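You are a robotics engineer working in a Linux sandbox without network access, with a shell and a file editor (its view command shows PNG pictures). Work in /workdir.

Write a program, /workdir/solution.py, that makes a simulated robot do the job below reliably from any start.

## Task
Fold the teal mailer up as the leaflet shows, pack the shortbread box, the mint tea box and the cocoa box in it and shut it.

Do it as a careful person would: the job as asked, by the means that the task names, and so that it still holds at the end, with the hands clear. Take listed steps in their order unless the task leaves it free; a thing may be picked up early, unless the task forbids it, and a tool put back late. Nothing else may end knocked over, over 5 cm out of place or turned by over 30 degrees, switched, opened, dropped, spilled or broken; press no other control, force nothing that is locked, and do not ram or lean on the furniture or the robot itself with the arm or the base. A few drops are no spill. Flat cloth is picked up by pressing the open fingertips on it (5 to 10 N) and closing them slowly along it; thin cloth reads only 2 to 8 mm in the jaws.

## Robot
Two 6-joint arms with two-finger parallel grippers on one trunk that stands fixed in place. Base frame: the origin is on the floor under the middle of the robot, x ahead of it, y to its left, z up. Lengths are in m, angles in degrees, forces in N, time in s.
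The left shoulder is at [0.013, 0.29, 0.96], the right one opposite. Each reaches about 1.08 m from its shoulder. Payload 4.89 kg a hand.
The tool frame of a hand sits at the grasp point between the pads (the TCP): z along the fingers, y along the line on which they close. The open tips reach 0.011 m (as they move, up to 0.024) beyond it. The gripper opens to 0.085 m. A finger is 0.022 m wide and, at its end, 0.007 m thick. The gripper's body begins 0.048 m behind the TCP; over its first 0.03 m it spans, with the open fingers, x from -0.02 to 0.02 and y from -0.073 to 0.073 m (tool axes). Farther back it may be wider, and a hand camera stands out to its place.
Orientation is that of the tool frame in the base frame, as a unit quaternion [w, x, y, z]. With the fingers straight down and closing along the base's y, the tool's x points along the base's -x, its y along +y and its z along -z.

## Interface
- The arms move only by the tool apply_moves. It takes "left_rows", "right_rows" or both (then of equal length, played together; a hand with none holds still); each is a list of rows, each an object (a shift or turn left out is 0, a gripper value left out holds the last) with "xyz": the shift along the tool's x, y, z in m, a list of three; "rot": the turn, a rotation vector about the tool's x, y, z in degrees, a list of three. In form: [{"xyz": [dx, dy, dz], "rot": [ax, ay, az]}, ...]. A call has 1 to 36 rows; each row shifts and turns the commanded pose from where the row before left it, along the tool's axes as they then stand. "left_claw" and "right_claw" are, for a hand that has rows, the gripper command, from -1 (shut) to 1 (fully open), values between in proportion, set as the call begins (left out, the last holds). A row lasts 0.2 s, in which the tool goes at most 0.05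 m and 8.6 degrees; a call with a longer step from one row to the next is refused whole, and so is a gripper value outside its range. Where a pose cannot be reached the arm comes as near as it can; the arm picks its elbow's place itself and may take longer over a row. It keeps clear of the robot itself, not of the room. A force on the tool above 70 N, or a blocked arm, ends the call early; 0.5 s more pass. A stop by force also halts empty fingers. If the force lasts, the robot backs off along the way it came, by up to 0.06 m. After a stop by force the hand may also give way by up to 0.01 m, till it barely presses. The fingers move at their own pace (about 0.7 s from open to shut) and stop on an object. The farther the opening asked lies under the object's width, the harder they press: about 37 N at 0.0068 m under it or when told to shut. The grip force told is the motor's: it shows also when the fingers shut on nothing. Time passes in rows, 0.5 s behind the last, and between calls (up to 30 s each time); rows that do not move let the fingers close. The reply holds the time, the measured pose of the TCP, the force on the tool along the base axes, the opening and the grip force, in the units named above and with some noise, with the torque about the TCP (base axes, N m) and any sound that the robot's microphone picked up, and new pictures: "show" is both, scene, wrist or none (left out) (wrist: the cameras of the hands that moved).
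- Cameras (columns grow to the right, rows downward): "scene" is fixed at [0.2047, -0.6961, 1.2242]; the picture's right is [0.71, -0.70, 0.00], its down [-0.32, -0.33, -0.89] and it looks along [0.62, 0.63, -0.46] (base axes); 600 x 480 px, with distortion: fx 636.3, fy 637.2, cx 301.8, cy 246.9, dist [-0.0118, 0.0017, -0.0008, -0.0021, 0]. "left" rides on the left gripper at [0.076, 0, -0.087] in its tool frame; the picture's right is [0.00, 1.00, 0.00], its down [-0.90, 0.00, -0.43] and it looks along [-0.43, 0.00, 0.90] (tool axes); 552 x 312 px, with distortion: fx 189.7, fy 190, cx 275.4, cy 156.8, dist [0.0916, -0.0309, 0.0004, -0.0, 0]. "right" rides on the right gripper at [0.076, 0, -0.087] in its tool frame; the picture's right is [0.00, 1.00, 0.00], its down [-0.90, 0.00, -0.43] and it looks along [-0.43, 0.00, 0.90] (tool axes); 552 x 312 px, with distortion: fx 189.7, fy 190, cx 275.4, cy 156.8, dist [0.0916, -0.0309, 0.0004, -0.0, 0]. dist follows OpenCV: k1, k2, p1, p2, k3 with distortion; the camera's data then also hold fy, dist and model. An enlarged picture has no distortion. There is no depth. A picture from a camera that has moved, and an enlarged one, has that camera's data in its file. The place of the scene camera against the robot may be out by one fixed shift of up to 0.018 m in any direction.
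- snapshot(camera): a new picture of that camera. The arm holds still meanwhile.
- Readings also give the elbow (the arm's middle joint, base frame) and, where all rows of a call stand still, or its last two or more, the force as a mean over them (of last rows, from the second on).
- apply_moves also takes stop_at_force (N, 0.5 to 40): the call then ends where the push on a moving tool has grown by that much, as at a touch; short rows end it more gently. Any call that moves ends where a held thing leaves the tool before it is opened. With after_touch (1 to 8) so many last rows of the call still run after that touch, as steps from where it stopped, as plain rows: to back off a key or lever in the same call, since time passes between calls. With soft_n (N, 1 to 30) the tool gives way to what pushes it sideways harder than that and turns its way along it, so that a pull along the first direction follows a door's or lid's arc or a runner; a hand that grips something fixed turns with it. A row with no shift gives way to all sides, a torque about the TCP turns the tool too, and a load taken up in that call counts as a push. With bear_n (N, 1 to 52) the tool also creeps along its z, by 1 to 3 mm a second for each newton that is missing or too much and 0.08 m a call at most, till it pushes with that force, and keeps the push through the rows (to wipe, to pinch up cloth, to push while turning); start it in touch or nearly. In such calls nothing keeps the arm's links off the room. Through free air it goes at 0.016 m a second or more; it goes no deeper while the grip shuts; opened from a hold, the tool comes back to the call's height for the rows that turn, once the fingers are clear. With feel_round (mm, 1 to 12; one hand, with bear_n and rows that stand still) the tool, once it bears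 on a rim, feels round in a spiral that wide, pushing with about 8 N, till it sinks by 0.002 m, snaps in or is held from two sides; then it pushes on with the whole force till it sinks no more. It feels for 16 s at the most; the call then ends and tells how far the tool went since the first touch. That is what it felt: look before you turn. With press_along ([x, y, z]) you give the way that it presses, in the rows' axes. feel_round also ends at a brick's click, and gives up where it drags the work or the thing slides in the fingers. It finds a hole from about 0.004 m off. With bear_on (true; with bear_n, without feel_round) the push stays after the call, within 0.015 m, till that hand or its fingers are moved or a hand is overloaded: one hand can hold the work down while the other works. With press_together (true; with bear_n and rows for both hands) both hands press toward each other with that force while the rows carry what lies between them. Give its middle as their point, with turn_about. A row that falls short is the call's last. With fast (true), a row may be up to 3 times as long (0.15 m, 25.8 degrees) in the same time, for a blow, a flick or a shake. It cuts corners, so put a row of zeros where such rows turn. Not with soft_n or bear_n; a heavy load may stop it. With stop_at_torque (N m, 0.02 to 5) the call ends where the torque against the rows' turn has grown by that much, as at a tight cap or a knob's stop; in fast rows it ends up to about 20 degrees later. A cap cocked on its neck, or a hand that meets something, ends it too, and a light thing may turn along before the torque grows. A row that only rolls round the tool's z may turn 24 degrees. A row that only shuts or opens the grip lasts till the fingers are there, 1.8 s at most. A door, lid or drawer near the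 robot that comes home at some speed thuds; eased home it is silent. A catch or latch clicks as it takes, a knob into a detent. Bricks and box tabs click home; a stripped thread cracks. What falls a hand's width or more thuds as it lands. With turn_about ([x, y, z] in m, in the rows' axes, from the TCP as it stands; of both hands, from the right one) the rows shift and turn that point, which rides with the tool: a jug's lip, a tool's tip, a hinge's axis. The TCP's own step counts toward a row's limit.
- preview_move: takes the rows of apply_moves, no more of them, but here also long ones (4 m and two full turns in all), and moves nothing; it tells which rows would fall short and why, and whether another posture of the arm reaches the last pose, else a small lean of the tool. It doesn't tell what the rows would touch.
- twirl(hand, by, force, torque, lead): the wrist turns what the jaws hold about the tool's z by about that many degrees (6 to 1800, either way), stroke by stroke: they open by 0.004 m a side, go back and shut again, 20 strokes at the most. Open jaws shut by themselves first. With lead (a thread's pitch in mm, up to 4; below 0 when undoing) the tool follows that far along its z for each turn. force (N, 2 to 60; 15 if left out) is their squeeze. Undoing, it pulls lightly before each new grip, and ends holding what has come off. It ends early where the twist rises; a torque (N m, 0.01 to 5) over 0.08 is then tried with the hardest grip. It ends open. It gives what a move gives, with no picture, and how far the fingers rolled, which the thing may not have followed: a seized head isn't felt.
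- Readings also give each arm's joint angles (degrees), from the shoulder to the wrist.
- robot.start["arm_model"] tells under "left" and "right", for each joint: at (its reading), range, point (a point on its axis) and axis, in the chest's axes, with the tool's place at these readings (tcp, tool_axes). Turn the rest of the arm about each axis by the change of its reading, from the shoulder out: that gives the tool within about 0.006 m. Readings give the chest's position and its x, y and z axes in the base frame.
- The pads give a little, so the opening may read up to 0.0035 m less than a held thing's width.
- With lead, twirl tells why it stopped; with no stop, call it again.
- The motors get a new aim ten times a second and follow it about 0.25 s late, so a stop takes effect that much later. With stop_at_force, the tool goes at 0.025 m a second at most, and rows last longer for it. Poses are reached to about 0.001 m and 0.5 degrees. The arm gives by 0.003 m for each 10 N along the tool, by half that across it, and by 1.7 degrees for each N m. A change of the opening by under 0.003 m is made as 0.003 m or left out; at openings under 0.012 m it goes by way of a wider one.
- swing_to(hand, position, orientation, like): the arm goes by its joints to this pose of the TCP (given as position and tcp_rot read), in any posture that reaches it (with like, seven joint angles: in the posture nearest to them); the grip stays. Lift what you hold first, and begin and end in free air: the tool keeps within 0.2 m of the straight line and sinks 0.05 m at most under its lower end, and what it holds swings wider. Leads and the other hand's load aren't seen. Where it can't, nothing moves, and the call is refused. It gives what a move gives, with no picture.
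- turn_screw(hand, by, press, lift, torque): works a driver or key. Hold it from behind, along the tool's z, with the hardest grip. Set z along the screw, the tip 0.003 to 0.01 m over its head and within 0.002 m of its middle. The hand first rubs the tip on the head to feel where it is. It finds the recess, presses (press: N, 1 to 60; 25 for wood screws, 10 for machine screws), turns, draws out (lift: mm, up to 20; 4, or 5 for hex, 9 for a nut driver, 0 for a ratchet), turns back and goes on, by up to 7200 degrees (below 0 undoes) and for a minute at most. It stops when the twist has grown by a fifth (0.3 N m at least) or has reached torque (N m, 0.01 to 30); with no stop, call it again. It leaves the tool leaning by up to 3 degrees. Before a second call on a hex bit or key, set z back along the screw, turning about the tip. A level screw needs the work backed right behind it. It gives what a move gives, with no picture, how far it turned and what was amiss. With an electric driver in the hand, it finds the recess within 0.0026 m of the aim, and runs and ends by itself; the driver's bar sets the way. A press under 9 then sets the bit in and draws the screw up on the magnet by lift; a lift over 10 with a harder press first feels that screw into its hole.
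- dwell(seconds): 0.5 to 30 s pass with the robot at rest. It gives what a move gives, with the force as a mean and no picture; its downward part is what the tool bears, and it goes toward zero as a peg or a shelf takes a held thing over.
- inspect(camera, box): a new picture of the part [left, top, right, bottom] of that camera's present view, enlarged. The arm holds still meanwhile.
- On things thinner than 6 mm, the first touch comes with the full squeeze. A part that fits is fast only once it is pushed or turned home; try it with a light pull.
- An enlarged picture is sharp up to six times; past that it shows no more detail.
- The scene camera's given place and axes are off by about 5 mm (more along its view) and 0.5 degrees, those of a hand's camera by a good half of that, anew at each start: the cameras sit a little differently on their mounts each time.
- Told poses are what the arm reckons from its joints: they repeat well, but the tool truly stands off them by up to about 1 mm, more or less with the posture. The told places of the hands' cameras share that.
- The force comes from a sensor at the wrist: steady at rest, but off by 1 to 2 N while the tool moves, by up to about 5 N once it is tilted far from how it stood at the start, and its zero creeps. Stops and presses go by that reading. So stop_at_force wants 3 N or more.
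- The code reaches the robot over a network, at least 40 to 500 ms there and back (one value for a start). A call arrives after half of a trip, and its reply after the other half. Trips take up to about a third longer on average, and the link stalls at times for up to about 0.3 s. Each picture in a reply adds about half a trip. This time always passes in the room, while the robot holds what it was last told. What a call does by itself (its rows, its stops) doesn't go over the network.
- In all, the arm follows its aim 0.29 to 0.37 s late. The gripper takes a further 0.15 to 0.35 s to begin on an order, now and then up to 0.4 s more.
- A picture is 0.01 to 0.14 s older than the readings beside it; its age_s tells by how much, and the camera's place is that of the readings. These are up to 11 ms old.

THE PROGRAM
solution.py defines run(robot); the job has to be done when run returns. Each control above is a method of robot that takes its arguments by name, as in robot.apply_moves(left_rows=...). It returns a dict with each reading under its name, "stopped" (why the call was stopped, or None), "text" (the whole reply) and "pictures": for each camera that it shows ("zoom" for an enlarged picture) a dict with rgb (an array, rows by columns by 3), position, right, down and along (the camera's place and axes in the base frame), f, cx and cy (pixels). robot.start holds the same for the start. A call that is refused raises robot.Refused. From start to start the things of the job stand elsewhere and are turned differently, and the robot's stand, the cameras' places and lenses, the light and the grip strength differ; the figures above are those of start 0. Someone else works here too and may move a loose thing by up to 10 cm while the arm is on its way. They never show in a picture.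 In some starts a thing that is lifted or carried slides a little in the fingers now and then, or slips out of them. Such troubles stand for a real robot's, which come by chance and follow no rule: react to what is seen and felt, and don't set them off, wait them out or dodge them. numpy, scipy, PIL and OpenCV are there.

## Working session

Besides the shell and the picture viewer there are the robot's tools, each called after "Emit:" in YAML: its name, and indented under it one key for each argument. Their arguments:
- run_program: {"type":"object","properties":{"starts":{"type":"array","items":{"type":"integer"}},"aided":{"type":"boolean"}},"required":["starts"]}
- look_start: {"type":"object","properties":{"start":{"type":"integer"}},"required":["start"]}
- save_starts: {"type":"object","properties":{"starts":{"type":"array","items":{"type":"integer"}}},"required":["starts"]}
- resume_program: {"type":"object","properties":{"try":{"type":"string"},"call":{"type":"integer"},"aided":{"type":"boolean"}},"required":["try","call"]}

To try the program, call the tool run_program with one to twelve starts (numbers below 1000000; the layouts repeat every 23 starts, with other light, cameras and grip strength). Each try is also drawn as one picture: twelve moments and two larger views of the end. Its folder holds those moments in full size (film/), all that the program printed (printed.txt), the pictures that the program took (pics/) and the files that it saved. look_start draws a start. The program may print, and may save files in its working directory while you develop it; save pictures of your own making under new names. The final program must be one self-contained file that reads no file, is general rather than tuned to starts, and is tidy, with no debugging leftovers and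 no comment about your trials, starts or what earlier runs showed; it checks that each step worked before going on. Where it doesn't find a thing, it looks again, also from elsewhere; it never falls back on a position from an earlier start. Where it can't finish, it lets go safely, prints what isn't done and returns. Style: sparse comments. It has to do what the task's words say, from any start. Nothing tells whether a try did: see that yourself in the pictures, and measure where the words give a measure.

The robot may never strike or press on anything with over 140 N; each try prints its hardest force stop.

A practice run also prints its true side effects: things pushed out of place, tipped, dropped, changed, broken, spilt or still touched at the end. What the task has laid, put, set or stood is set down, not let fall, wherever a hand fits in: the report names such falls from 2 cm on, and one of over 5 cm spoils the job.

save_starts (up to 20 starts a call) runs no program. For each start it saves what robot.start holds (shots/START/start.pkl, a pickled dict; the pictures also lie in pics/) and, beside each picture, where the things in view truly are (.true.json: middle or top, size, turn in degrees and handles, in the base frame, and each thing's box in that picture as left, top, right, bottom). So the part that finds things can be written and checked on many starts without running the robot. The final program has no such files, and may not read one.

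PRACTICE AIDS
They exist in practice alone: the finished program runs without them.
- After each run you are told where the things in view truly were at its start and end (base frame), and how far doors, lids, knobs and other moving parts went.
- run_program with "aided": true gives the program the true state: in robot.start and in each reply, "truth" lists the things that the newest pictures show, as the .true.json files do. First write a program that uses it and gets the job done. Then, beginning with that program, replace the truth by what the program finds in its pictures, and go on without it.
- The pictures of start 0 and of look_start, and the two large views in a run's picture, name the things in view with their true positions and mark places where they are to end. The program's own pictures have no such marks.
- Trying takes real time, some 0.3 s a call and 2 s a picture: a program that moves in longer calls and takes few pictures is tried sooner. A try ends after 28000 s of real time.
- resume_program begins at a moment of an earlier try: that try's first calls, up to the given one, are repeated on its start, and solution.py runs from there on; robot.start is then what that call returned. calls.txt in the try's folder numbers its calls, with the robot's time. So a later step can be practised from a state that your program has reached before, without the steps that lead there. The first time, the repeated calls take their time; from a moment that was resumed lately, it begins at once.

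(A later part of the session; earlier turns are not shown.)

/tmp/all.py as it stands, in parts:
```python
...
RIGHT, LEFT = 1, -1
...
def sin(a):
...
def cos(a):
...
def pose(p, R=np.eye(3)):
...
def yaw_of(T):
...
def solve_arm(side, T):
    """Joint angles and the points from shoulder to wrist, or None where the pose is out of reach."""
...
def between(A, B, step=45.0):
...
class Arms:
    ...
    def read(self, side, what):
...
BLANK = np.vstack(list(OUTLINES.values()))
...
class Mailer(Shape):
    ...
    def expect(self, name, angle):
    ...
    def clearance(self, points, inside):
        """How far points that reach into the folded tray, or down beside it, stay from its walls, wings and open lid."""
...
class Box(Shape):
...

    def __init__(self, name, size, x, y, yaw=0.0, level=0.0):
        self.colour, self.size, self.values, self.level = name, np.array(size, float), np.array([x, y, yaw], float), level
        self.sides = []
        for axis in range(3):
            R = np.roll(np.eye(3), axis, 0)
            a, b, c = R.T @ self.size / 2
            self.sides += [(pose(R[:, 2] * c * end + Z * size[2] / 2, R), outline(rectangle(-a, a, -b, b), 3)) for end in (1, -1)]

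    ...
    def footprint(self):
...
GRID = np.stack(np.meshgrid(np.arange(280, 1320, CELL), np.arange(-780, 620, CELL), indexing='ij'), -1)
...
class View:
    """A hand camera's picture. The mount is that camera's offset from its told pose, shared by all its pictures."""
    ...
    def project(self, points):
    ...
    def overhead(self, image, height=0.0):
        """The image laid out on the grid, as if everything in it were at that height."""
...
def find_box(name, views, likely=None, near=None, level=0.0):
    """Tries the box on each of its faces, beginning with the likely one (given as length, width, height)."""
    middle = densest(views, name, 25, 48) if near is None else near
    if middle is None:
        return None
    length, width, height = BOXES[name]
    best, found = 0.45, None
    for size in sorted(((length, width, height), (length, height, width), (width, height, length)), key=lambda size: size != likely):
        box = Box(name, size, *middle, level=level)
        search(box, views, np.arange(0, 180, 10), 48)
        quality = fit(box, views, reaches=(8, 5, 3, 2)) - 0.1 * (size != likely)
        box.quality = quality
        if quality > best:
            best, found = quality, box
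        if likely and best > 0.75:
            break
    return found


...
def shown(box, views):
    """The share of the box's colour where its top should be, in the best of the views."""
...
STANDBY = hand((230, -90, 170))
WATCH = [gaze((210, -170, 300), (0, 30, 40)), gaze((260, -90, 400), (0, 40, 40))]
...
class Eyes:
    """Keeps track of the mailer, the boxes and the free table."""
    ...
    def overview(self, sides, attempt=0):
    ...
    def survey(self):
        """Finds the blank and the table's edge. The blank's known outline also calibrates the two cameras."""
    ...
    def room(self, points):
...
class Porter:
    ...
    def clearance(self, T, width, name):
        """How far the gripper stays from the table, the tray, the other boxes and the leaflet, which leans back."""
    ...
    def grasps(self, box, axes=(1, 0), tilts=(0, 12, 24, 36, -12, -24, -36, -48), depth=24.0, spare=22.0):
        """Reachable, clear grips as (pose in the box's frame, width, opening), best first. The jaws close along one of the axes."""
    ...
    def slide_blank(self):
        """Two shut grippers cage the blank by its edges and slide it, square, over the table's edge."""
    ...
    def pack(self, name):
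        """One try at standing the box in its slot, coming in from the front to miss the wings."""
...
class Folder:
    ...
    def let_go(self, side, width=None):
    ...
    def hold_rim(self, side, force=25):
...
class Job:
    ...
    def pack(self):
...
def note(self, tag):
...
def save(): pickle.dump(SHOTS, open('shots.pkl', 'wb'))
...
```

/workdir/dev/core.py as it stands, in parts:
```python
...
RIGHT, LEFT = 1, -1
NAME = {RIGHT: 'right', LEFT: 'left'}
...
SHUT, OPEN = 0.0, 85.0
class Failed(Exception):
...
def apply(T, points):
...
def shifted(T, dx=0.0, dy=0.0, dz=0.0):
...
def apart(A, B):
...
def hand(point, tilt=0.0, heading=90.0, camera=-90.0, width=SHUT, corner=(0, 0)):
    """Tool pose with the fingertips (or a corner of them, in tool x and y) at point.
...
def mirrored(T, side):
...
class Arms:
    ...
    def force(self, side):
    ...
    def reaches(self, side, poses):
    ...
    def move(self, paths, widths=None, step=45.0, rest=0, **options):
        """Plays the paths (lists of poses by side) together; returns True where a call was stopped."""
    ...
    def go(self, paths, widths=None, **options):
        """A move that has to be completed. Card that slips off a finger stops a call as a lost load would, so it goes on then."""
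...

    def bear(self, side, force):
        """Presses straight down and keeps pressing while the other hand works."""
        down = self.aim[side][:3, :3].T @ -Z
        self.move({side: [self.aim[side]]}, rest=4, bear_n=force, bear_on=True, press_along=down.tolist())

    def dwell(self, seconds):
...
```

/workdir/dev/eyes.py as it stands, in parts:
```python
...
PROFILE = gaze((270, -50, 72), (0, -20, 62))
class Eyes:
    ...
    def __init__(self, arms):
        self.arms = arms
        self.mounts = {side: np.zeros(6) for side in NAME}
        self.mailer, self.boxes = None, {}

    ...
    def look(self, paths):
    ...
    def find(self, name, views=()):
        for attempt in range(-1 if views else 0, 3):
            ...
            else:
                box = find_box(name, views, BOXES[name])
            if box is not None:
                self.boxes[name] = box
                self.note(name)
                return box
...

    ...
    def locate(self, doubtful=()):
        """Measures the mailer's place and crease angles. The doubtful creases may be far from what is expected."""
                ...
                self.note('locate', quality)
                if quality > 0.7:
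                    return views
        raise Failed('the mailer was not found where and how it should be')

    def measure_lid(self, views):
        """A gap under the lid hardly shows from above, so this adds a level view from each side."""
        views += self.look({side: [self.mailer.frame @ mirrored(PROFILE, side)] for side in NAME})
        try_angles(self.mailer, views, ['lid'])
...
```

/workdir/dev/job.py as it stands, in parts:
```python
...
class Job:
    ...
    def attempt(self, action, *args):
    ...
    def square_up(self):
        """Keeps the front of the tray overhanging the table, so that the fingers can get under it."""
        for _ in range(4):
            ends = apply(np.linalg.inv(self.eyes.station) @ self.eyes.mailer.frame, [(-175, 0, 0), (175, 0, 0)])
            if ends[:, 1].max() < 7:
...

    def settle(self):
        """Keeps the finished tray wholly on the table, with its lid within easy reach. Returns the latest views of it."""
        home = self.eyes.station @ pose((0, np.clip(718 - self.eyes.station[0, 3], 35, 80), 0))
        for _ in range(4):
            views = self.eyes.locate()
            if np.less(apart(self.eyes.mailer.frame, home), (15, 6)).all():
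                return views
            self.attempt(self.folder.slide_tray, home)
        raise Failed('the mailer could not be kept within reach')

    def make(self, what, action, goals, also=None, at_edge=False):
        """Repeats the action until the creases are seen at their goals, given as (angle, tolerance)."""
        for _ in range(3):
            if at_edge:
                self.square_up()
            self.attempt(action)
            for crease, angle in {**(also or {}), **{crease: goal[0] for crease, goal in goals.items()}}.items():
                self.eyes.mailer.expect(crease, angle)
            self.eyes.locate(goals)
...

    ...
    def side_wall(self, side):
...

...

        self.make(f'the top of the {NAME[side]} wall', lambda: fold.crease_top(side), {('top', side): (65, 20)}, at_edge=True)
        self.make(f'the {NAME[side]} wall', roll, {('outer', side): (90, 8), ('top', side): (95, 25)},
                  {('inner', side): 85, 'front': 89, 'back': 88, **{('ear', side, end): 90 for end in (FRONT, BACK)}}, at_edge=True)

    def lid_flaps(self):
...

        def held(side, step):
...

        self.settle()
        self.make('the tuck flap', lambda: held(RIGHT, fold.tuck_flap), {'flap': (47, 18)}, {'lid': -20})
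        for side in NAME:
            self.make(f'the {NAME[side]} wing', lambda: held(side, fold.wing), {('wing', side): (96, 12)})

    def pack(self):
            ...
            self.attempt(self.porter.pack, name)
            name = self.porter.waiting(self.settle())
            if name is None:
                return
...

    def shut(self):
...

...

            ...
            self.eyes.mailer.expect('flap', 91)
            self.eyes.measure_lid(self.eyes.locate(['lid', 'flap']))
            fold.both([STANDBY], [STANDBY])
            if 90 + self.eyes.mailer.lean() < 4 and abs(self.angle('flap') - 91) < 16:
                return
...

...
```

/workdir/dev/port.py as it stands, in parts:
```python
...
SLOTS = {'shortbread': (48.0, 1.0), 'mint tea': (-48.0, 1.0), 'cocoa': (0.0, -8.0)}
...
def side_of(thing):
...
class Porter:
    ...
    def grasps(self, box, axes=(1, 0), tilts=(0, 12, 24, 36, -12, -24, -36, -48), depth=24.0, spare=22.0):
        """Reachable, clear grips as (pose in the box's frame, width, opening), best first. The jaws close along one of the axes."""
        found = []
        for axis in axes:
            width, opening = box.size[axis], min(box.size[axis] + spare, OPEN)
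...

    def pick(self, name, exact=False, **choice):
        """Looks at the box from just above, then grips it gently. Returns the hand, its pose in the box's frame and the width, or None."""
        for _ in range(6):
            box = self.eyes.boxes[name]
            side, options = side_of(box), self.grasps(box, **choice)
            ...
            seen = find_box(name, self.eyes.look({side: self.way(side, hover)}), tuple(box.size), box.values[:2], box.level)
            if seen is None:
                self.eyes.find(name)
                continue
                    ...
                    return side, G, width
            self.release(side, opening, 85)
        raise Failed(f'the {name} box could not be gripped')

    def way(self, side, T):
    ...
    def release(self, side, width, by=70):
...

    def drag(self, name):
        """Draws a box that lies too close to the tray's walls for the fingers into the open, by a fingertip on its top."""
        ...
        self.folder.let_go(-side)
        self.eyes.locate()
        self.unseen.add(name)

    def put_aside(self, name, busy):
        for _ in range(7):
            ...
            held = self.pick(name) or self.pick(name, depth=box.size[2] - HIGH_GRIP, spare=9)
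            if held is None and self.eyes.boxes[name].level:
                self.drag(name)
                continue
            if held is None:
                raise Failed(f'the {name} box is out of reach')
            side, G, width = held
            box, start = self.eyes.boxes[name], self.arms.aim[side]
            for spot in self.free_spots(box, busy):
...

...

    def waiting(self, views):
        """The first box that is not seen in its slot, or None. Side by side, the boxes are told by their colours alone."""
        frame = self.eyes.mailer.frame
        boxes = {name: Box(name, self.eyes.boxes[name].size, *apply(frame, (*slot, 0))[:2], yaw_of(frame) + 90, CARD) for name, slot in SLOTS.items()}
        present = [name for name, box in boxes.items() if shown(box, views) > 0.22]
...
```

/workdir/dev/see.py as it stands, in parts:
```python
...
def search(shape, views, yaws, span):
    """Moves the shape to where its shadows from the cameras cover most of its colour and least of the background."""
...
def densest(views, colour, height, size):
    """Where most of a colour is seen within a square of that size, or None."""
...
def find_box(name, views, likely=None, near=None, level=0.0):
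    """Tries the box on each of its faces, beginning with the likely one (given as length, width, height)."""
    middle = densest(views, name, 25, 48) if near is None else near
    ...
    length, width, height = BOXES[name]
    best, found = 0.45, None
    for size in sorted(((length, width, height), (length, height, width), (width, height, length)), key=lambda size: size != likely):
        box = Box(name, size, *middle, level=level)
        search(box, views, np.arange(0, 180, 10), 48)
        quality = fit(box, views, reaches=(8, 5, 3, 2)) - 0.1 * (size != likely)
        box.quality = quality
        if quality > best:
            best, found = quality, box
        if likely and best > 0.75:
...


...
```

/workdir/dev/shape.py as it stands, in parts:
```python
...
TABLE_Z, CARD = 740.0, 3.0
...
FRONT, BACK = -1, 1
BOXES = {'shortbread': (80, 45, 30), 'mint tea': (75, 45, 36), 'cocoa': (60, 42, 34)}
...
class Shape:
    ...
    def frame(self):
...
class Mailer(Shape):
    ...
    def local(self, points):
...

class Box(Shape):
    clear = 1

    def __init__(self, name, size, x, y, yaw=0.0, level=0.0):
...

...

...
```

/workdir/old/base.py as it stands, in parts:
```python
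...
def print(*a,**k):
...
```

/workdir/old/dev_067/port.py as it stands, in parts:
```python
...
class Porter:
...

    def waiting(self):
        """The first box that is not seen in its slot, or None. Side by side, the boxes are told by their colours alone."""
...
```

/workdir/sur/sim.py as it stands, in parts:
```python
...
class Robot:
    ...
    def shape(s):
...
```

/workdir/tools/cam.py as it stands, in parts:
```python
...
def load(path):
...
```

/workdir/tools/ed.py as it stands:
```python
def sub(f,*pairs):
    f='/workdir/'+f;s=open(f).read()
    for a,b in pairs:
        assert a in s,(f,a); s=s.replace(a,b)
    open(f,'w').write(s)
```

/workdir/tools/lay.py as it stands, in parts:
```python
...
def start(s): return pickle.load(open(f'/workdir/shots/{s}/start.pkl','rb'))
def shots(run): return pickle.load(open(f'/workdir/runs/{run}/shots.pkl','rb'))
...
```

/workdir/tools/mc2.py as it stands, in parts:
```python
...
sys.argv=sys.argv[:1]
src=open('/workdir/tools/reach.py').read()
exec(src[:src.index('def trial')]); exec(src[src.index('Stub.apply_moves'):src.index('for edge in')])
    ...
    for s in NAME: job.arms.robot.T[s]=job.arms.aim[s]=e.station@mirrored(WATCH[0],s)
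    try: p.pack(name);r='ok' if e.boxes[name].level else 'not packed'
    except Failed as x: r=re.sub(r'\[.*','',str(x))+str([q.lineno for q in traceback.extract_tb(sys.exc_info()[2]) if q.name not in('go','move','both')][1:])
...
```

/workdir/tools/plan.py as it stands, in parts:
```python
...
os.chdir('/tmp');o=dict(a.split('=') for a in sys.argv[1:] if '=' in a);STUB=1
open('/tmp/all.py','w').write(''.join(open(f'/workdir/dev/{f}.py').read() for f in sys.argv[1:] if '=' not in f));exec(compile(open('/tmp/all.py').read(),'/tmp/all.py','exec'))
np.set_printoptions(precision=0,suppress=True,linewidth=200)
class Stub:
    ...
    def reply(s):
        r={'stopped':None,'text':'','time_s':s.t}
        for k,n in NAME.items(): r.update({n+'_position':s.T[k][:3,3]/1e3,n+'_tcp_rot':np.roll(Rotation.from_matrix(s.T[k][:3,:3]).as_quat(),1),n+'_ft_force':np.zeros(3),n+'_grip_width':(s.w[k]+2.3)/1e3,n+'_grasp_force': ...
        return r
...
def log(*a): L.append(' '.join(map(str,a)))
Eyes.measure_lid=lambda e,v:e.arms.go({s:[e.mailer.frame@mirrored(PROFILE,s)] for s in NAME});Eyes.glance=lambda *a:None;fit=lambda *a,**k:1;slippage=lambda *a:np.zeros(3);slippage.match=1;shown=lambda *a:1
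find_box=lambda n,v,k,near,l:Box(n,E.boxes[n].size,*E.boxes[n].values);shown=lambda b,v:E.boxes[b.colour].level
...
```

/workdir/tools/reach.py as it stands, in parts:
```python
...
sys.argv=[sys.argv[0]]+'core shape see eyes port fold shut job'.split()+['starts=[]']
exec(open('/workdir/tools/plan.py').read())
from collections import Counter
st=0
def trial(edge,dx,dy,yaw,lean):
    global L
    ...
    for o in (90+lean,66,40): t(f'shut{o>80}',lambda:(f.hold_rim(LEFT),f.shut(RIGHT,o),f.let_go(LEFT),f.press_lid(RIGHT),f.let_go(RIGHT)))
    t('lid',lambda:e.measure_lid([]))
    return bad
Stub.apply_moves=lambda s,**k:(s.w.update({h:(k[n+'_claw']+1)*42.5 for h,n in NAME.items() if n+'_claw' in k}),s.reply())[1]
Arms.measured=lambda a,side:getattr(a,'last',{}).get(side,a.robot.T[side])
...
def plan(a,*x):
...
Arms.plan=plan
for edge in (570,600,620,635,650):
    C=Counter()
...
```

View /tmp/v.png

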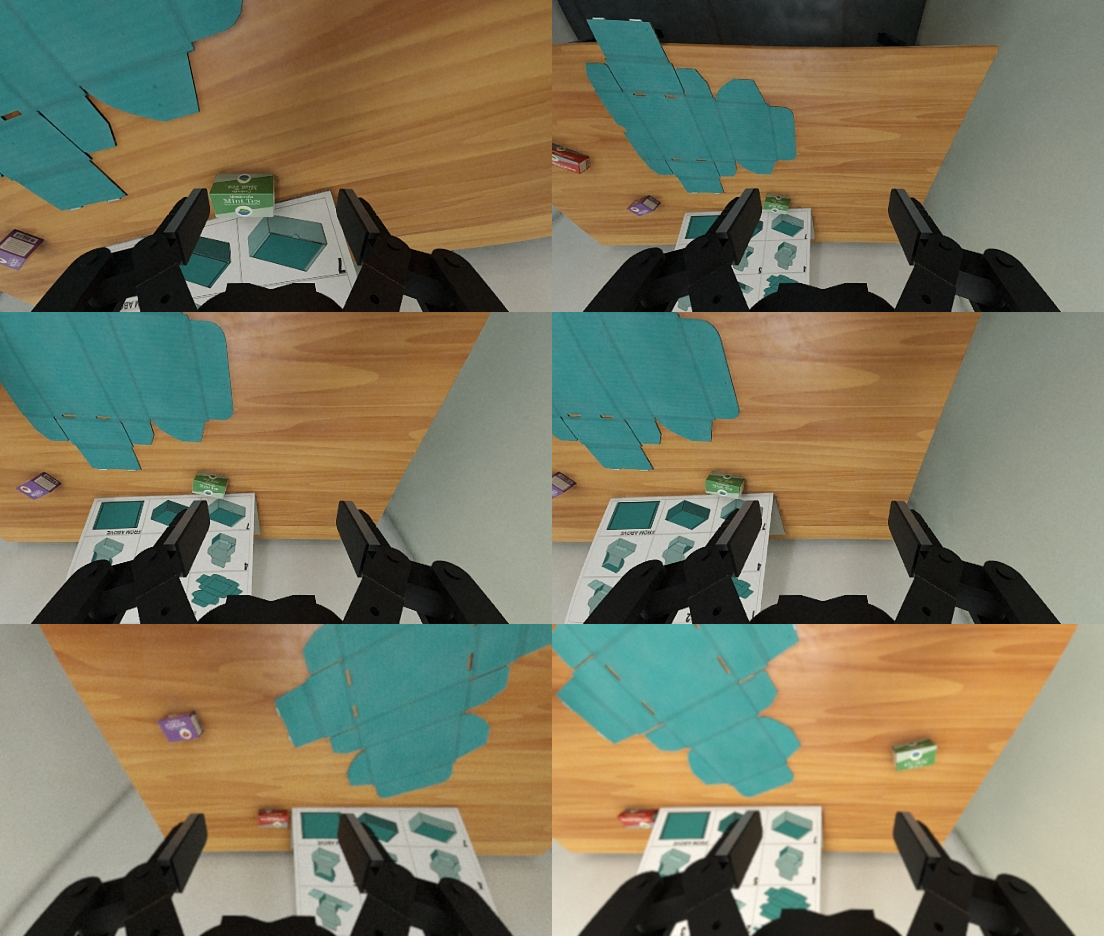

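```bash
cd /workdir; sed -n 76,94p runs/070_start60/log.txt | cut -c1-260; echo; sed -n 76,94p runs/069_start60/log.txt | cut -c1-160;  awk '$2>545 && $2<612' runs/070_start60/calls.txt | tr '\n' ';'; ls runs/070_start60/film
```

```text
 496.6 . squeezed    L [-2. -4. 41.] 21 R [-6. -2.  5.] 10
 499.2 . down        L [-1. -2. 39.] 21 R [-12.  -8.  27.] 13
 502.9 . held        L [-1. -2. 40.] 21 R [-4. -7. 20.] 10
 512.1 . seated      L [-1. -1. 39.] 21 R [  0. -10.  35.] 0
 524.9 locate      [607.4, -39.9, -90.7] err [0.4, 0.1, 0.3] rbe=90 rfe=90/90 rwt=96/94 riw=85/86 row=89/90 0.95
 527.9 locate      [607.5, -40.1, -90.6] err [0.5, -0.1, 0.4] bw=87 0.96
 533.6 . pinched     L [-1.  1. -0.] 85 R [ 0. -0. -0.] 10
 536.8 . slid        L [-1.  1. -0.] 85 R [1. 0. 0.] 10
 543.4 locate      [684.1, -39.1, -89.8] err [1.1, -0.1, 0.2] fw=88/91 0.97
 562.1 . leaned      L [-3. -6. 31.] 21 R [ 3. -0.  0.] 60
 567.3 . flap forked L [-3. -6. 32.] 21 R [ 2. -1. -1.] 18
 574.3 . flap over   L [-3. -5. 31.] 21 R [4. 4. 2.] 18
 582.8 . flap        L [-5. -4. 31.] 21 R [-0.  0.  1.] 45
 588.5 locate      [684.2, -39.6, -89.8] err [1.2, -0.6, 0.2] l=-20 tf=55 0.95
 607.3 . wing 90     L [-0.  1.  0.] 20 R [ 4.  0. -1.] 48 stops so far: 1, the hardest at 70 N
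 609.4 . wing in     L [ 0.  1. -0.] 20 R [ 4.  1. -2.] 48 stops so far: 1, the hardest at 70 N
 616.8 . wing over   L [-0.  1.  0.] 20 R [ 3.  1. -2.] 15 stops so far: 1, the hardest at 70 N
 625.8 . wing        L [-0.  1.  0.] 20 R [ 0. -0.  0.] 68 stops so far: 1, the hardest at 70 N
 630.7 locate      [672.1, -27.9, -95.8] err [29.1, -24.9, 14.2] l=-26/-16 rbe=90/90 bw=97 low=76 row=102/90 tf=70/53 rlw=50/2 0.21

 493.4 . topped      L [-3. -5. 40.] 21 R [3. 0. 2.] 51
 501.0 . low         L [-3. -5. 41.] 21 R [-7.  2.  0.] 26
 505.5 . closing     L [-3. -4. 40.] 21 R [-3. -0.  2.] 14
 507.4 . closing     L [-2. -4. 40.] 21 R [-5. -1.  3.] 11
 509.6 . squeezed    L [-3. -4. 40.] 21 R [-2. -0.  2.] 9
 512.3 . down        L [-2. -3. 39.] 21 R [-8. -5. 27.] 13
 515.9 . held        L [-2. -1. 38.] 21 R [-1. -7. 20.] 9
 525.1 . seated      L [-3. -3. 39.] 21 R [ 1. -8. 34.] 0
 541.5 locate      [606.0, -39.8, -89.9] err [0.0, -0.8, 0.1] rbe=90 bw=88 rfe=90/90 rwt=95/94 riw=85/86 row=90/90 0.96
 544.5 locate      [606.1, -39.8, -89.8] err [0.1, -0.8, 0.2] 0.96
 551.0 . pinched     L [0. 0. 1.] 10 R [2. 1. 0.] 85
 554.3 . slid        L [0. 1. 1.] 10 R [2. 2. 0.] 85
 561.0 locate      [685.6, -40.3, -89.7] err [1.6, -0.3, 0.3] fw=88/91 0.98
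 581.4 . leaned      L [-3. -3. 30.] 22 R [ 1. -0. -0.] 60
 585.6 . flap forked L [-3. -3. 29.] 22 R [ 2. -1. -1.] 18
 592.6 . flap over   L [-3. -2. 29.] 22 R [5. 4. 3.] 18
 601.0 . flap        L [-3. -2. 29.] 22 R [-0.  0.  0.] 45
 607.6 locate      [685.9, -42.3, -89.5] err [1.9, -0.3, 0.5] l=-20 tf=55 0.96
 626.3 . wing 90     L [-2. -4. 29.] 22 R [ 6.  2. -3.] 48
225 547.0 s apply_moves;226 548.2 s apply_moves;227 550.1 s apply_moves;228 555.5 s apply_moves;229 559.4 s apply_moves;230 562.1 s dwell;231 564.8 s apply_moves;232 567.3 s apply_moves;233 572.5 s apply_moves;234 574.3 s dwell;235 577.1 s apply_moves;236 579.1 s apply_moves;237 582.8 s apply_moves;238 584.0 s apply_moves;239 585.8 s apply_moves;240 588.5 s apply_moves;241 588.7 s snapshot;242 589.1 s snapshot;243 592.2 s apply_moves;244 593.5 s apply_moves;245 595.8 s apply_moves;246 602.7 s apply_moves;247 607.3 s apply_moves;248 609.4 s apply_moves;249 611.1 s apply_moves;00_0s.png
01_36s.png
02_79s.png
03_106s.png
04_156s.png
05_234s.png
06_330s.png
07_463s.png
08_635s.png
09_746s.png
10_873s.png
11_985s.png
```

```bash
cd /workdir; cat > solution.py <<'E'
def run(robot):
    print(robot.start['text'])
    robot.snapshot(camera='left')
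E
grep -h "force stops\|stops so far" runs/0[4-6]*/printed.txt runs/0[4-6]*/log.txt 2>/dev/null | wc -l; grep -l "stops so far" runs/*/log.txt | tr '\n' ' '
```

```text
0
runs/012_start12/log.txt runs/020_start19/log.txt runs/029_start13/log.txt runs/031_start3/log.txt runs/031_start5/log.txt runs/034_start5/log.txt runs/036_start5/log.txt runs/070_start60/log.txt 
```

Emit:
resume_program:
  try: "070_start60"
  call: 245

```text
start 60: the program ran to its end; ended at 596 s after 1 calls; force stops 1, the hardest at 70 N; side effects: tea mailer is still touched; picture: runs/071_start60/film.png
truly, at the start (base frame, m): teal mailer middle [0.683, -0.176, 0.741], turned -113.0 degrees; shortbread box middle [0.72, -0.406, 0.755], turned 42.0 degrees; teal mailer inside top [0.687, -0.178, 0.743], turned -113.0 degrees; mint tea box middle [0.96, 0.175, 0.758], turned -144.0 degrees; cocoa box middle [0.86, -0.431, 0.757], turned -46.0 degrees; teal mailer right inner wall middle [0.61, -0.35, 0.741], turned to 0.0 degrees (shut 90.0, open 0.0); teal mailer right wall top middle [0.622, -0.32, 0.741], turned to 0.0 degrees (shut 90.0, open 0.0); teal mailer left front ear middle [0.648, -0.035, 0.741], turned to -0.0 degrees (shut 90.0, open 0.0); teal mailer right back ear middle [0.718, -0.317, 0.741], turned to 0.0 degrees (shut 90.0, open 0.0); teal mailer right outer wall middle [0.635, -0.29, 0.741], turned to -0.0 degrees (shut 90.0, open 0.0); teal mailer right lid wing middle [0.805, -0.341, 0.741], turned to 0.0 degrees (shut 90.0, open 0.0); teal mailer front wall middle [0.602, -0.142, 0.741], turned to 0.0 degrees (shut 90.0, open 0.0); teal mailer left wall top middle [0.744, -0.033, 0.741], turned to 0.0 degrees (shut 90.0, open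 0.0); teal mailer left outer wall middle [0.731, -0.063, 0.741], turned to -0.0 degrees (shut 90.0, open 0.0); teal mailer right front ear middle [0.558, -0.249, 0.741], turned to -0.0 degrees (shut 90.0, open 0.0); teal mailer left inner wall middle [0.757, -0.003, 0.741], turned to 0.0 degrees (shut 90.0, open 0.0)
truly, at the end (base frame, m): teal mailer middle [0.683, -0.039, 0.741], turned -90.0 degrees; shortbread box middle [0.724, -0.46, 0.755], turned 42.0 degrees; teal mailer inside top [0.687, -0.039, 0.743], turned -90.0 degrees; mint tea box middle [0.886, 0.38, 0.758], turned -144.0 degrees; cocoa box middle [0.86, -0.431, 0.757], turned -46.0 degrees; teal mailer front wall middle [0.624, -0.039, 0.771], turned to 90.6 degrees (shut 90.0, open 0.0); teal mailer left inner wall middle [0.683, 0.047, 0.771], turned to 86.1 degrees (shut 90.0, open 0.0); teal mailer left outer wall middle [0.683, 0.054, 0.771], turned to 89.6 degrees (shut 90.0, open 0.0); teal mailer left wall top middle [0.683, 0.051, 0.8], turned to 93.8 degrees (shut 90.0, open 0.0); teal mailer back wall middle [0.742, -0.04, 0.771], turned to 89.4 degrees (shut 90.0, open 0.0); teal mailer right inner wall middle [0.683, -0.126, 0.771], turned to 86.4 degrees (shut 90.0, open 0.0); teal mailer right outer wall middle [0.683, -0.133, 0.771], turned to 89.6 degrees (shut 90.0, open 0.0); teal mailer right wall top middle [0.683, -0.13, 0.8], turned to 93.9 degrees (shut 90.0, open 0.0); teal mailer lid middle [0.762, -0.04, 0.855], turned to -18.7 degrees (shut 90.0, open 0.0); teal mailer left lid wing middle [0.762, 0.064, 0.856], turned to 0.9 degrees (shut 90.0, open 0.0); teal mailer right lid wing middle [0.762, -0.143, 0.856], turned to 0.0 degrees (shut 90.0, open 0.0)
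truly, parts that move: teal mailer right inner wall turns from 90 (shut) to 0 (open) degrees: 0 at the start, 0 to 110.5 on the way, 86.4 at the end; teal mailer right wall top turns from 90 (shut) to 0 (open) degrees: 0 at the start, 0 to 114.4 on the way, 93.9 at the end; teal mailer left front ear turns from 90 (shut) to 0 (open) degrees: -0 at the start, -75.2 to 169.4 on the way, 89.5 at the end; teal mailer right back ear turns from 90 (shut) to 0 (open) degrees: 0 at the start, -69.3 to 166.8 on the way, 89.5 at the end; teal mailer right outer wall turns from 90 (shut) to 0 (open) degrees: -0 at the start, -0 to 90.5 on the way, 89.6 at the end; teal mailer right lid wing turns from 90 (shut) to 0 (open) degrees: 0 at the start, 0 to 0 on the way, 0 at the end; teal mailer front wall turns from 90 (shut) to 0 (open) degrees: 0 at the start, -1.1 to 160.1 on the way, 90.6 at the end; teal mailer left wall top turns from 90 (shut) to 0 (open) degrees: 0 at the start, 0 to 114.8 on the way, 93.8 at the end
time_s: 595.8
left_position: [0.6609, -0.0099, 0.7696]
left_tcp_rot: [0.13, -0.001, 0.992, 0.0]
left_ft_force: [1.0, 0.3, 1.6]
left_mean force: [-5.28, 3.99, 24.15]
left_wrist_torque: [-0.03, 0.17, -0.01]
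left_grip_width: 0.0204
left_grasp_force: 0.1
left_joint angles: [27.4, 45.4, 0.0, 89.8, 148.5, 96.8, 26.7]
left_elbow: [0.3249, 0.275, 1.2589]
right_position: [0.5096, -0.1697, 1.0055]
right_tcp_rot: [0.247, -0.378, 0.886, 0.106]
right_ft_force: [1.2, -2.0, 0.3]
right_mean force: [1.26, -1.98, 0.16]
right_wrist_torque: [0.18, 0.23, 0.14]
right_grip_width: 0.0848
right_grasp_force: 0.0
right_joint angles: [4.0, -6.6, 0.0, 129.1, 146.6, 69.6, -37.8]
right_elbow: [0.0111, -0.4161, 1.382]
left joints allow a turn about the tool's z of: [200.0, -140.0]
chest position: [0.0001, 0.0001, 0.9601]
chest axes: [[1.0, 0.0, 0.0], [0.0, 1.0, 0.0], [0.0, 0.0, 1.0]]
stops so far: 1, the hardest at 70 N
stopped in row 5 (left hand): the force on the tool passed its limit at 70 N (the readings are from after the stop); the commanded pose is now the measured one
```

```bash
cd /workdir; cat > /tmp/look.py <<'E'
import pickle,numpy as np
from PIL import Image
exec(''.join(open(f'/workdir/dev/{f}.py').read() for f in 'core shape see'.split()))
A=pickle.load(open('/workdir/runs/070_start81/shots.pkl','rb'));B=pickle.load(open('/workdir/runs/070_start87/shots.pkl','rb'))
items=[(A[10],'mint tea'),(A[14],'mint tea'),(A[6],'shortbread'),(B[13],'shortbread'),(B[6],'cocoa')]
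cols=[]
for s,n in items:
    v=View(s['pic'],s['mount'],s['w']);c=v.project(np.array(s['truth'][n+' box']['centre'])*1e3).astype(int)
    def crop(im): return cv2.resize(np.pad(im,((60,60),(60,60),(0,0)))[c[1]+12:c[1]+108,c[0]+12:c[0]+108],None,fx=2.5,fy=2.5,interpolation=cv2.INTER_NEAREST)
    m=np.dstack([v.mask[n],~v.background,v.seen]).astype(np.uint8)*np.uint8([255,160,60])
    cols.append(np.vstack([crop(v.rgb.astype(np.uint8)),crop(m)]))
Image.fromarray(np.hstack(cols)).save('/tmp/v.png')
E
python3 /tmp/look.py
```

```text
(no output)
```

View /tmp/v.png

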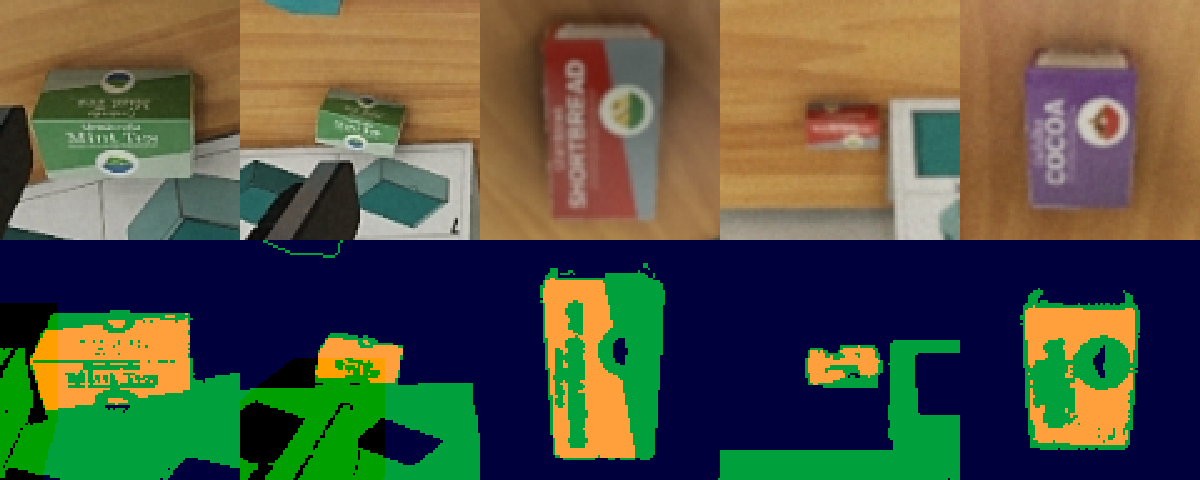

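```bash
cd /workdir; python3 - <<'E'
import sys;sys.path.insert(0,'tools')
from ed import sub
sub('dev/core.py',("""        down = self.aim[side][:3, :3].T @ -Z
        self.move({side: [self.aim[side]]}, rest=4, bear_n=force, bear_on=True, press_along=down.tolist())
""","""        for _ in range(3):
            self.move({side: [self.aim[side]]}, rest=4, bear_on=True, **self.pressing(side, force))
            if self.force(side)[2] > force / 2:
                return
        raise Failed(f'the {NAME[side]} hand could not hold the mailer down')
"""),
("    def bear(self, side, force):","""    def pressing(self, side, force):
        return dict(bear_n=force, press_along=(self.aim[side][:3, :3].T @ -Z).tolist())

    def bear(self, side, force):"""))
sub('dev/shape.py',("class Box(Shape):\n    clear = 1\n","class Box(Shape):\n    clear, sure = 1, True\n"))
sub('dev/see.py',('''    """Tries the box on each of its faces, beginning with the likely one (given as length, width, height)."""''',
'''    """Tries the box on each of its faces, beginning with the likely one. Where no outline fits, its place is only rough."""'''),
("    best, found = 0.45, None\n","    best, found = 0.45, None\n"),
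("""        search(box, views, np.arange(0, 180, 10), 48)
""","""        search(box, views, np.arange(0, 180, 10), 48)
        if found is None:
            found = Box(name, size, *box.values, level)
            found.sure = False
"""))
sub('dev/eyes.py',("""            if box is not None:
                self.boxes[name] = box
""","""            if box is not None and (box.sure or attempt == 2):
                self.boxes[name] = box
"""),
("        self.mailer, self.boxes = None, {}","        self.mailer, self.boxes, self.views = None, {}, []"),
("""                if quality > 0.7:
                    return views
""","""                if quality > 0.7:
                    self.views = views
                    return
"""),
("    def measure_lid(self, views):","    def measure_lid(self):"),
("        views += self.look({side: [self.mailer.frame @ mirrored(PROFILE","        views = self.views + self.look({side: [self.mailer.frame @ mirrored(PROFILE"))
s=open('dev/port.py').read()
a=s.index('    def drag(');b=s.index('    def put_aside(')
s=s[:a]+'''    def drag(self, side, start, goal):
        """Draws a box along by a fingertip on its top. The poses have that fingertip on the table."""
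        self.arms.go({side: [*self.way(side, shifted(start, dz=140)), shifted(start, dz=85)]}, {side: SHUT})
        if self.arms.move({side: [shifted(start, dz=22)]}, step=4, stop_at_force=5):
            self.eyes.note('touched', self.arms.aim[side][2, 3] - start[2, 3], self.arms.force(side))
            pressed = self.arms.aim[side][2, 3] - TABLE_Z - 2 + tip_drop(start)
            self.arms.move({side: [shifted(start, dz=pressed)] * 4 + [shifted(goal, dz=pressed)]}, step=3, **self.arms.pressing(side, 10))
            self.eyes.note('dragged', self.arms.aim[side][2, 3] - start[2, 3], self.arms.force(side))
        self.arms.go({side: [shifted(self.arms.aim[side], dz=100)]})

    def draw_out(self, name):
        """Drags a box that is too far off, too close to something or not clearly seen into the open."""
        box, mailer = self.eyes.boxes[name], self.eyes.mailer
        side = side_of(box)
        self.unseen.add(name)
        if box.level:
            spots = np.clip(mailer.local(box.frame[:3, 3])[:2], (-66, -40), (66, 18)), (0.58 * SLOTS[name][0], -2)
            self.folder.hold_rim(-side)
            self.drag(side, *(mailer.frame @ hand((*spot, 0)) for spot in spots))
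            self.folder.let_go(side)
            self.folder.let_go(-side)
            return self.eyes.locate()
        way = apply(self.eyes.station, (side * 420, 160, 0))[:2] - box.values[:2]
        for tilt in (25, 45, 60):
            start = hand((*box.values[:2], TABLE_Z), tilt, side * 15, camera=side * -75)
            goal = shifted(start, *way * 90 / np.linalg.norm(way))
            if self.arms.reaches(side, [shifted(T, dz=z) for T in (start, goal) for z in (22, 160)]):
                return self.drag(side, start, goal)
        raise Failed(f'the {name} box is out of reach')

'''.replace("pressed = self.arms.aim[side][2, 3] - TABLE_Z - 2 + tip_drop(start)","pressed = self.arms.aim[side][2, 3] - start[2, 3] - 2")+s[b:]
open('dev/port.py','w').write(s)
sub('dev/port.py',("""            if held is None and self.eyes.boxes[name].level:
                self.drag(name)
                continue
            if held is None:
                raise Failed(f'the {name} box is out of reach')
""","""            if held is None:
                self.draw_out(name)
                continue
"""),
("        for _ in range(6):\n            box = self.eyes.boxes[name]","        for _ in range(4):\n            box = self.eyes.boxes[name]"),
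("            if seen is None:\n","            if not seen.sure:\n"),
("            self.release(side, opening, 85)\n        raise Failed(f'the {name} box could not be gripped')\n","            self.release(side, opening, 85)\n        return None\n"),
("        found = []\n        for axis in axes:","        found = []\n        for axis in axes if box.sure else ():"),
("    def waiting(self, views):","    def waiting(self):"),
("        frame = self.eyes.mailer.frame\n        boxes =","        views, frame = self.eyes.views, self.eyes.mailer.frame\n        boxes ="))
sub('dev/job.py',(" within easy reach. Returns the latest views of it."," within easy reach."),
("""            views = self.eyes.locate()
            if np.less(apart(self.eyes.mailer.frame, home), (15, 6)).all():
                return views
            self.attempt(self.folder.slide_tray, home)
""","""            if np.less(apart(self.eyes.mailer.frame, home), (15, 6)).all():
                return
            self.attempt(self.folder.slide_tray, home)
            self.eyes.locate()
"""),
("also=None, at_edge=False):","also=None, prepare=None):"),
("            if at_edge:\n                self.square_up()\n","            if prepare:\n                prepare()\n"),
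("(65, 20)}, at_edge=True)","(65, 20)}, prepare=self.square_up)"),
("for end in (FRONT, BACK)}}, at_edge=True)","for end in (FRONT, BACK)}}, self.square_up)"),
("        self.settle()\n        self.make('the tuck flap', lambda: held(RIGHT, fold.tuck_flap), {'flap': (47, 18)}, {'lid': -20})","        self.make('the tuck flap', lambda: held(RIGHT, fold.tuck_flap), {'flap': (47, 18)}, {'lid': -20}, self.settle)"),
("{('wing', side): (96, 12)})","{('wing', side): (96, 12)}, prepare=self.settle)"),
("            name = self.porter.waiting(self.settle())\n","            self.eyes.locate()\n            self.settle()\n            name = self.porter.waiting()\n"),
("            self.eyes.measure_lid(self.eyes.locate(['lid', 'flap']))\n","            self.eyes.locate(['lid', 'flap'])\n            self.eyes.measure_lid()\n"))
sub('tools/plan.py',("Eyes.measure_lid=lambda e,v:","Eyes.measure_lid=lambda e:"),("n+'_ft_force':np.zeros(3)","n+'_ft_force':np.array([0,0,40.])"))
sub('tools/reach.py',("e.measure_lid([])","e.measure_lid()"))
E
cat > /tmp/rough.py <<'E'
import pickle,numpy as np
exec(''.join(open(f'/workdir/dev/{f}.py').read() for f in 'core shape see'.split()))
A=pickle.load(open('/workdir/runs/070_start81/shots.pkl','rb'))
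for k in (11,15,19):
    V=[View(s['pic'],s['mount'],s['w']) for s in A[k:k+4]];b=find_box('mint tea',V,BOXES['mint tea'])
    print(b.sure,b.values,b.size,A[k+1]['truth']['mint tea box']['centre'],densest(V,'mint tea',25,48))
E
python3 /tmp/rough.py; python3 tools/plan.py core shape see eyes port fold shut job dbg t7 2>&1 | grep -c "folded, packed"; grep -h -E " \. (held|seated) " runs/0[67]*/log.txt | python3 -c "
import sys,re
z=[max(float(x.split()[-1]) for x in re.findall(r'\[(.*?)\]',l)[i:i+1]) for l in sys.stdin for i in (0,1)];import numpy as np;print(np.unique(np.round(z),return_counts=True))"
```

```text
False [1032.   56.   10.] [75. 45. 36.] [1.004, 0.039, 0.758] [1000.   56.]
False [1044.   84.   40.] [75. 45. 36.] [1.004, 0.039, 0.758] [996.  36.]
False [1004.   40.   60.] [75. 45. 36.] [1.004, 0.039, 0.758] [996.  36.]
20
(array([-3., -2., -1., -0.,  1.,  2.,  3., 17., 18., 19., 20., 21., 22.,
       33., 34., 35., 36., 37., 38., 39., 40., 41.]), array([ 5,  3,  7,  5,  5,  1,  1,  4,  4, 16, 16,  7,  5,  5, 26, 23, 22,
        4, 37, 42, 21,  1]))
```

```bash
cd /workdir; python3 - <<'E'
import sys;sys.path.insert(0,'tools')
from ed import sub
sub('dev/see.py',("""        if found is None:
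            found = Box(name, size, *box.values, level)
            found.sure = False
""",""),
("    best, found = 0.45, None\n","    best, found = 0.45, Box(name, likely or BOXES[name], *middle, level=level, sure=False)\n"),
("        if quality > best:\n","        if quality > best and shown(box, views) > 0.1:\n"))
sub('dev/shape.py',("    clear, sure = 1, True\n","    clear = 1\n"),
("""yaw=0.0, level=0.0):
        self.colour, self.size, self.values, self.level = name, np.array(size, float), np.array([x, y, yaw], float), level
        self.sides = []""","""yaw=0.0, level=0.0, sure=True):
        self.colour, self.size, self.values = name, np.array(size, float), np.array([x, y, yaw], float)
        self.level, self.sure, self.sides = level, sure, []"""))
E
python3 /tmp/rough.py
cat > tools/mc3.py <<'E'
"""whole start phase + packing with one box moved by up to 10 cm (kinematic stub)"""
import sys
N=int(sys.argv[1]);seed=int(sys.argv[2])
sys.argv=sys.argv[:1]
src=open('/workdir/tools/reach.py').read()
exec(src[:src.index('def trial')]); exec(src[src.index('Stub.apply_moves'):src.index('for edge in')])
rng=np.random.default_rng(seed);C=Counter()
def fnd(e,n,v=()):
    e.overview(NAME);b=e.boxes[n];b.sure=e.room(b.values[:2])[0]>60 or b.values[0]<980;return b
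Eyes.find=fnd
_drag=Porter.drag
def drag(p,side,start,goal):
    global drags;drags+=1
    tip=apply(start,(0,0,24))[:2];b=min(p.eyes.boxes.values(),key=lambda b:np.linalg.norm(b.values[:2]-tip))
    p.arms.go({side:[*p.way(side,shifted(start,dz=140)),shifted(start,dz=30),shifted(goal,dz=30),shifted(goal,dz=130)]})
    global worst;worst=min(worst,*(p.clearance(shifted(T,dz=b.size[2]),0,b.colour) for T in (start,goal)))
    b.values[:2]+=goal[:2,3]-start[:2,3];b.values[2]+=rng.normal()*10
Porter.drag=drag;W=[]
for k in range(N):
    L=[];job=Job(Stub());e,f,p=job.eyes,job.folder,job.porter;st=int(rng.integers(20));survey(e);drags=0;worst=99
    name=list(BOXES)[rng.integers(3)];b=e.boxes[name];v0=b.values.copy();late=rng.random()<.3
    def shove():
        b=e.boxes[name];v0=b.values.copy()
        for _ in range(500):
            a=rng.uniform(0,360);b.values[:]=v0+(*(rng.uniform(50,100)*np.array([cos(a),sin(a)])),rng.normal()*5);F=b.footprint()
            if e.room(F).min()>2 and F[:,0].min()>e.station[0,3]-34 and cdist(F,apply(e.mailer.frame,BLANK)[:,:2]).min()>3 and cdist([b.values[:2]],apply(e.mailer.frame,BLANK)[:,:2]).min()>25 and all(o is b or cdist(F,o.footprint()).min()>4 and np.linalg.norm(o.values[:2]-b.values[:2])>45 for o in e.boxes.values()): break
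        p.unseen.add(name);return b.values.copy()
    try:
        if not late: v=shove()
        p.slide_blank()
        home=e.station@pose((0,np.clip(718-e.station[0,3],35,80),0));e.mailer.values[:3]=*home[:2,3],yaw_of(home)
        for c,a in [('front',90),('back',90),('lid',-22),*[((c,s),90) for c in('outer','top','inner') for s in NAME]]: e.mailer.expect(c,a)
        for n in SLOTS:
            for s in NAME: job.arms.robot.T[s]=job.arms.aim[s]=e.station@mirrored(WATCH[0],s)
            if late and n==name: v=shove()
            p.pack(n)
        r='ok' if all(b.level for b in e.boxes.values()) else 'not packed'
    except Failed as x: r=re.sub(r'\[.*','',str(x))+str([q.name for q in traceback.extract_tb(sys.exc_info()[2]) if q.name not in('go','move','both')][1:])
    C[r,drags]+=1
    if drags: W.append(round(worst))
    if r!='ok' and C[r,drags]<4: print(st,r,name,v,late)
print(C,sorted(W)[:10])
E
sed -i "s#/tmp/all.py#/tmp/all%d.py'%os.getpid()+'#g" tools/plan.py; nproc; for s in 0 1 2 3; do timeout 560 python3 tools/mc3.py 200 $s > /tmp/mc$s.txt 2>&1 & done; wait; cat /tmp/mc?.txt
```

```text
False [1000.   56.    0.] [75. 45. 36.] [1.004, 0.039, 0.758] [1000.   56.]
False [996.  36.   0.] [75. 45. 36.] [1.004, 0.039, 0.758] [996.  36.]
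False [996.  36.   0.] [75. 45. 36.] [1.004, 0.039, 0.758] [996.  36.]
2
Counter({('ok', 0): 194, ('ok', 1): 6}) [18, 24, 33, 34, 35, 35]
14 the left hand cannot reach ['slide_blank'] mint tea [1036.  206. -150.] False
Counter({('ok', 0): 194, ('ok', 1): 5, ("the left hand cannot reach ['slide_blank']", 0): 1}) [26, 33, 33, 37, 39]
Counter({('ok', 0): 195, ('ok', 1): 5}) [18, 27, 37, 37, 37]
8 the mint tea box is out of reach['pack', 'put_aside', 'draw_out'] mint tea [925. 420. -41.] True
Counter({('ok', 0): 187, ('ok', 1): 12, ("the mint tea box is out of reach['pack', 'put_aside', 'draw_out']", 0): 1}) [18, 27, 28, 29, 30, 33, 33, 34, 34, 35]
```

```bash
cd /workdir; cat > /tmp/d.py <<'E'
import sys
sys.argv=sys.argv[:1]+['0','0']
exec(open('/workdir/tools/mc3.py').read().replace("print(C,sorted(W)[:10])",""))
np.set_printoptions(precision=2)
L=[];job=Job(Stub());e,f,p=job.eyes,job.folder,job.porter;st=14;survey(e);drags=0;worst=99
e.boxes['mint tea'].values[:]=1036,206,-150
try: p.slide_blank()
except Failed as x:
    print(x,[q.line for q in traceback.extract_tb(sys.exc_info()[2])][1]);A=job.arms.aim[LEFT];print(A,solve_arm(LEFT,A),e.boxes['mint tea'].values)
    for T in between(A,e.station@mirrored(STANDBY,LEFT)): r=solve_arm(LEFT,T);print(r and (r[0].round(),r[1][:,1].max().round()))
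for y in (380,400,420,440):
  for x in (650,750,850,925,980):
    o=[]
    for tilt,h in product((25,45,60),(15,-15,-45)):
        T=hand((x,y,TABLE_Z),tilt,-h,camera=90-h)
        o.append(int(job.arms.reaches(LEFT,[shifted(T,dz=z) for z in (22,160)])))
    print(x,y,o,len(p.grasps(Box('mint tea',BOXES['mint tea'],x,y,-41))))
E
python3 /tmp/d.py; grep -h survey runs/070*/log.txt | head -3; python3 - <<'E'
import pickle
exec(''.join(open(f'/workdir/dev/{f}.py').read() for f in 'core shape see'.split()))
for s in (60,81,87):
    A=pickle.load(open(f'/workdir/runs/070_start{s}/shots.pkl','rb'));V=[View(s['pic'],s['mount'],s['w']) for s in A[:6]]
    wood=np.max([v.overhead(v.mask['wood']) for v in V],0)>.7;t=GRID[0,wood.sum(0)>30,1];print(t.min(),t.max())
E
```

```text
the left hand cannot reach [820. -59. 844.] self.arms.go({side: self.way(side, route[0] @ f(9, 80))[-2:] for side, f in fingers.items()}, dict.fromkeys(NAME, SHUT))
[[  0.65  -0.26   0.72 822.99]
 [ -0.17  -0.97  -0.19 376.35]
 [  0.74  -0.    -0.67 822.52]
 [  0.     0.     0.     1.  ]] (array([-13.43,  46.18, 103.88, 194.38,  69.28, 160.09]), array([[ 359.9 ,  484.39, 1254.26],
       [ 550.2 ,  529.81,  914.58],
       [ 579.69,  406.29,  914.58],
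       [ 649.27,  422.9 ,  984.45]])) [ 884.  360. -105.]
(array([-14.,  44., 106., 193.,  66., 152.]), np.float64(532.0))
(array([-14.,  42., 108., 190.,  63., 143.]), np.float64(533.0))
(array([-15.,  40., 110., 187.,  61., 134.]), np.float64(533.0))
(array([-15.,  38., 111., 183.,  59., 125.]), np.float64(532.0))
(array([-15.,  35., 113., 178.,  58., 116.]), np.float64(530.0))
(array([-15.,  33., 114., 173.,  57., 107.]), np.float64(527.0))
(array([-14.,  30., 114., 168.,  57.,  98.]), np.float64(522.0))
(array([-14.,  28., 115., 162.,  57.,  90.]), np.float64(517.0))
(array([-13.,  26., 115., 157.,  58.,  82.]), np.float64(510.0))
(array([-12.,  24., 115., 152.,  60.,  74.]), np.float64(501.0))
(array([-11.,  22., 115., 147.,  62.,  66.]), np.float64(492.0))
(array([ -9.,  20., 115., 143.,  64.,  59.]), np.float64(481.0))
(array([ -8.,  18., 114., 139.,  66.,  53.]), np.float64(468.0))
(array([ -6.,  16., 114., 136.,  69.,  46.]), np.float64(455.0))
(array([ -4.,  15., 114., 132.,  71.,  41.]), np.float64(440.0))
(array([ -2.,  14., 114., 130.,  74.,  35.]), np.float64(424.0))
(array([  1.,  12., 114., 128.,  77.,  30.]), np.float64(412.0))
(array([  3.,  11., 114., 126.,  80.,  25.]), np.float64(408.0))
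(array([  6.,  10., 114., 124.,  84.,  20.]), np.float64(405.0))
(array([  9.,   9., 114., 123.,  87.,  16.]), np.float64(403.0))
(array([ 12.,   8., 114., 122.,  90.,  12.]), np.float64(402.0))
650 380 [1, 1, 1, 1, 1, 1, 0, 1, 1] 20
750 380 [1, 1, 1, 1, 1, 1, 0, 1, 1] 19
850 380 [1, 1, 1, 0, 1, 1, 0, 1, 1] 15
925 380 [1, 1, 1, 0, 1, 1, 0, 1, 1] 11
980 380 [1, 1, 1, 0, 1, 1, 0, 1, 1] 7
650 400 [1, 1, 1, 0, 1, 1, 0, 1, 1] 18
750 400 [1, 1, 1, 0, 1, 1, 0, 1, 1] 18
850 400 [0, 1, 1, 0, 1, 1, 0, 1, 1] 15
925 400 [0, 1, 1, 0, 1, 1, 0, 1, 1] 11
980 400 [0, 1, 1, 0, 1, 1, 0, 1, 1] 7
650 420 [0, 1, 1, 0, 1, 1, 0, 1, 1] 0
750 420 [0, 1, 1, 0, 1, 1, 0, 1, 1] 0
850 420 [0, 1, 1, 0, 1, 1, 0, 1, 1] 0
925 420 [0, 1, 1, 0, 1, 1, 0, 1, 1] 0
980 420 [0, 1, 1, 0, 1, 1, 0, 1, 1] 0
650 440 [0, 1, 1, 0, 1, 1, 0, 1, 1] 0
750 440 [0, 1, 1, 0, 1, 1, 0, 1, 1] 0
850 440 [0, 1, 1, 0, 1, 1, 0, 1, 1] 0
925 440 [0, 1, 1, 0, 1, 1, 0, 1, 1] 0
980 440 [0, 1, 1, 0, 1, 1, 0, 1, 1] 0
  10.3 survey      [864.6, -105.4, 126.9] err [0.6, -1.4, -0.1] 0.99 [-0.0, 569.79]
  10.9 survey      [683.1, -176.7, -112.9] err [0.1, -0.7, 0.1] 0.99 [-0.0, 569.85]
  11.4 survey      [751.4, -71.9, -58.0] err [-0.6, 0.1, -0.0] 0.99 [0.0, 569.84]
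-680.0 520.0
-680.0 516.0
-636.0 572.0
```

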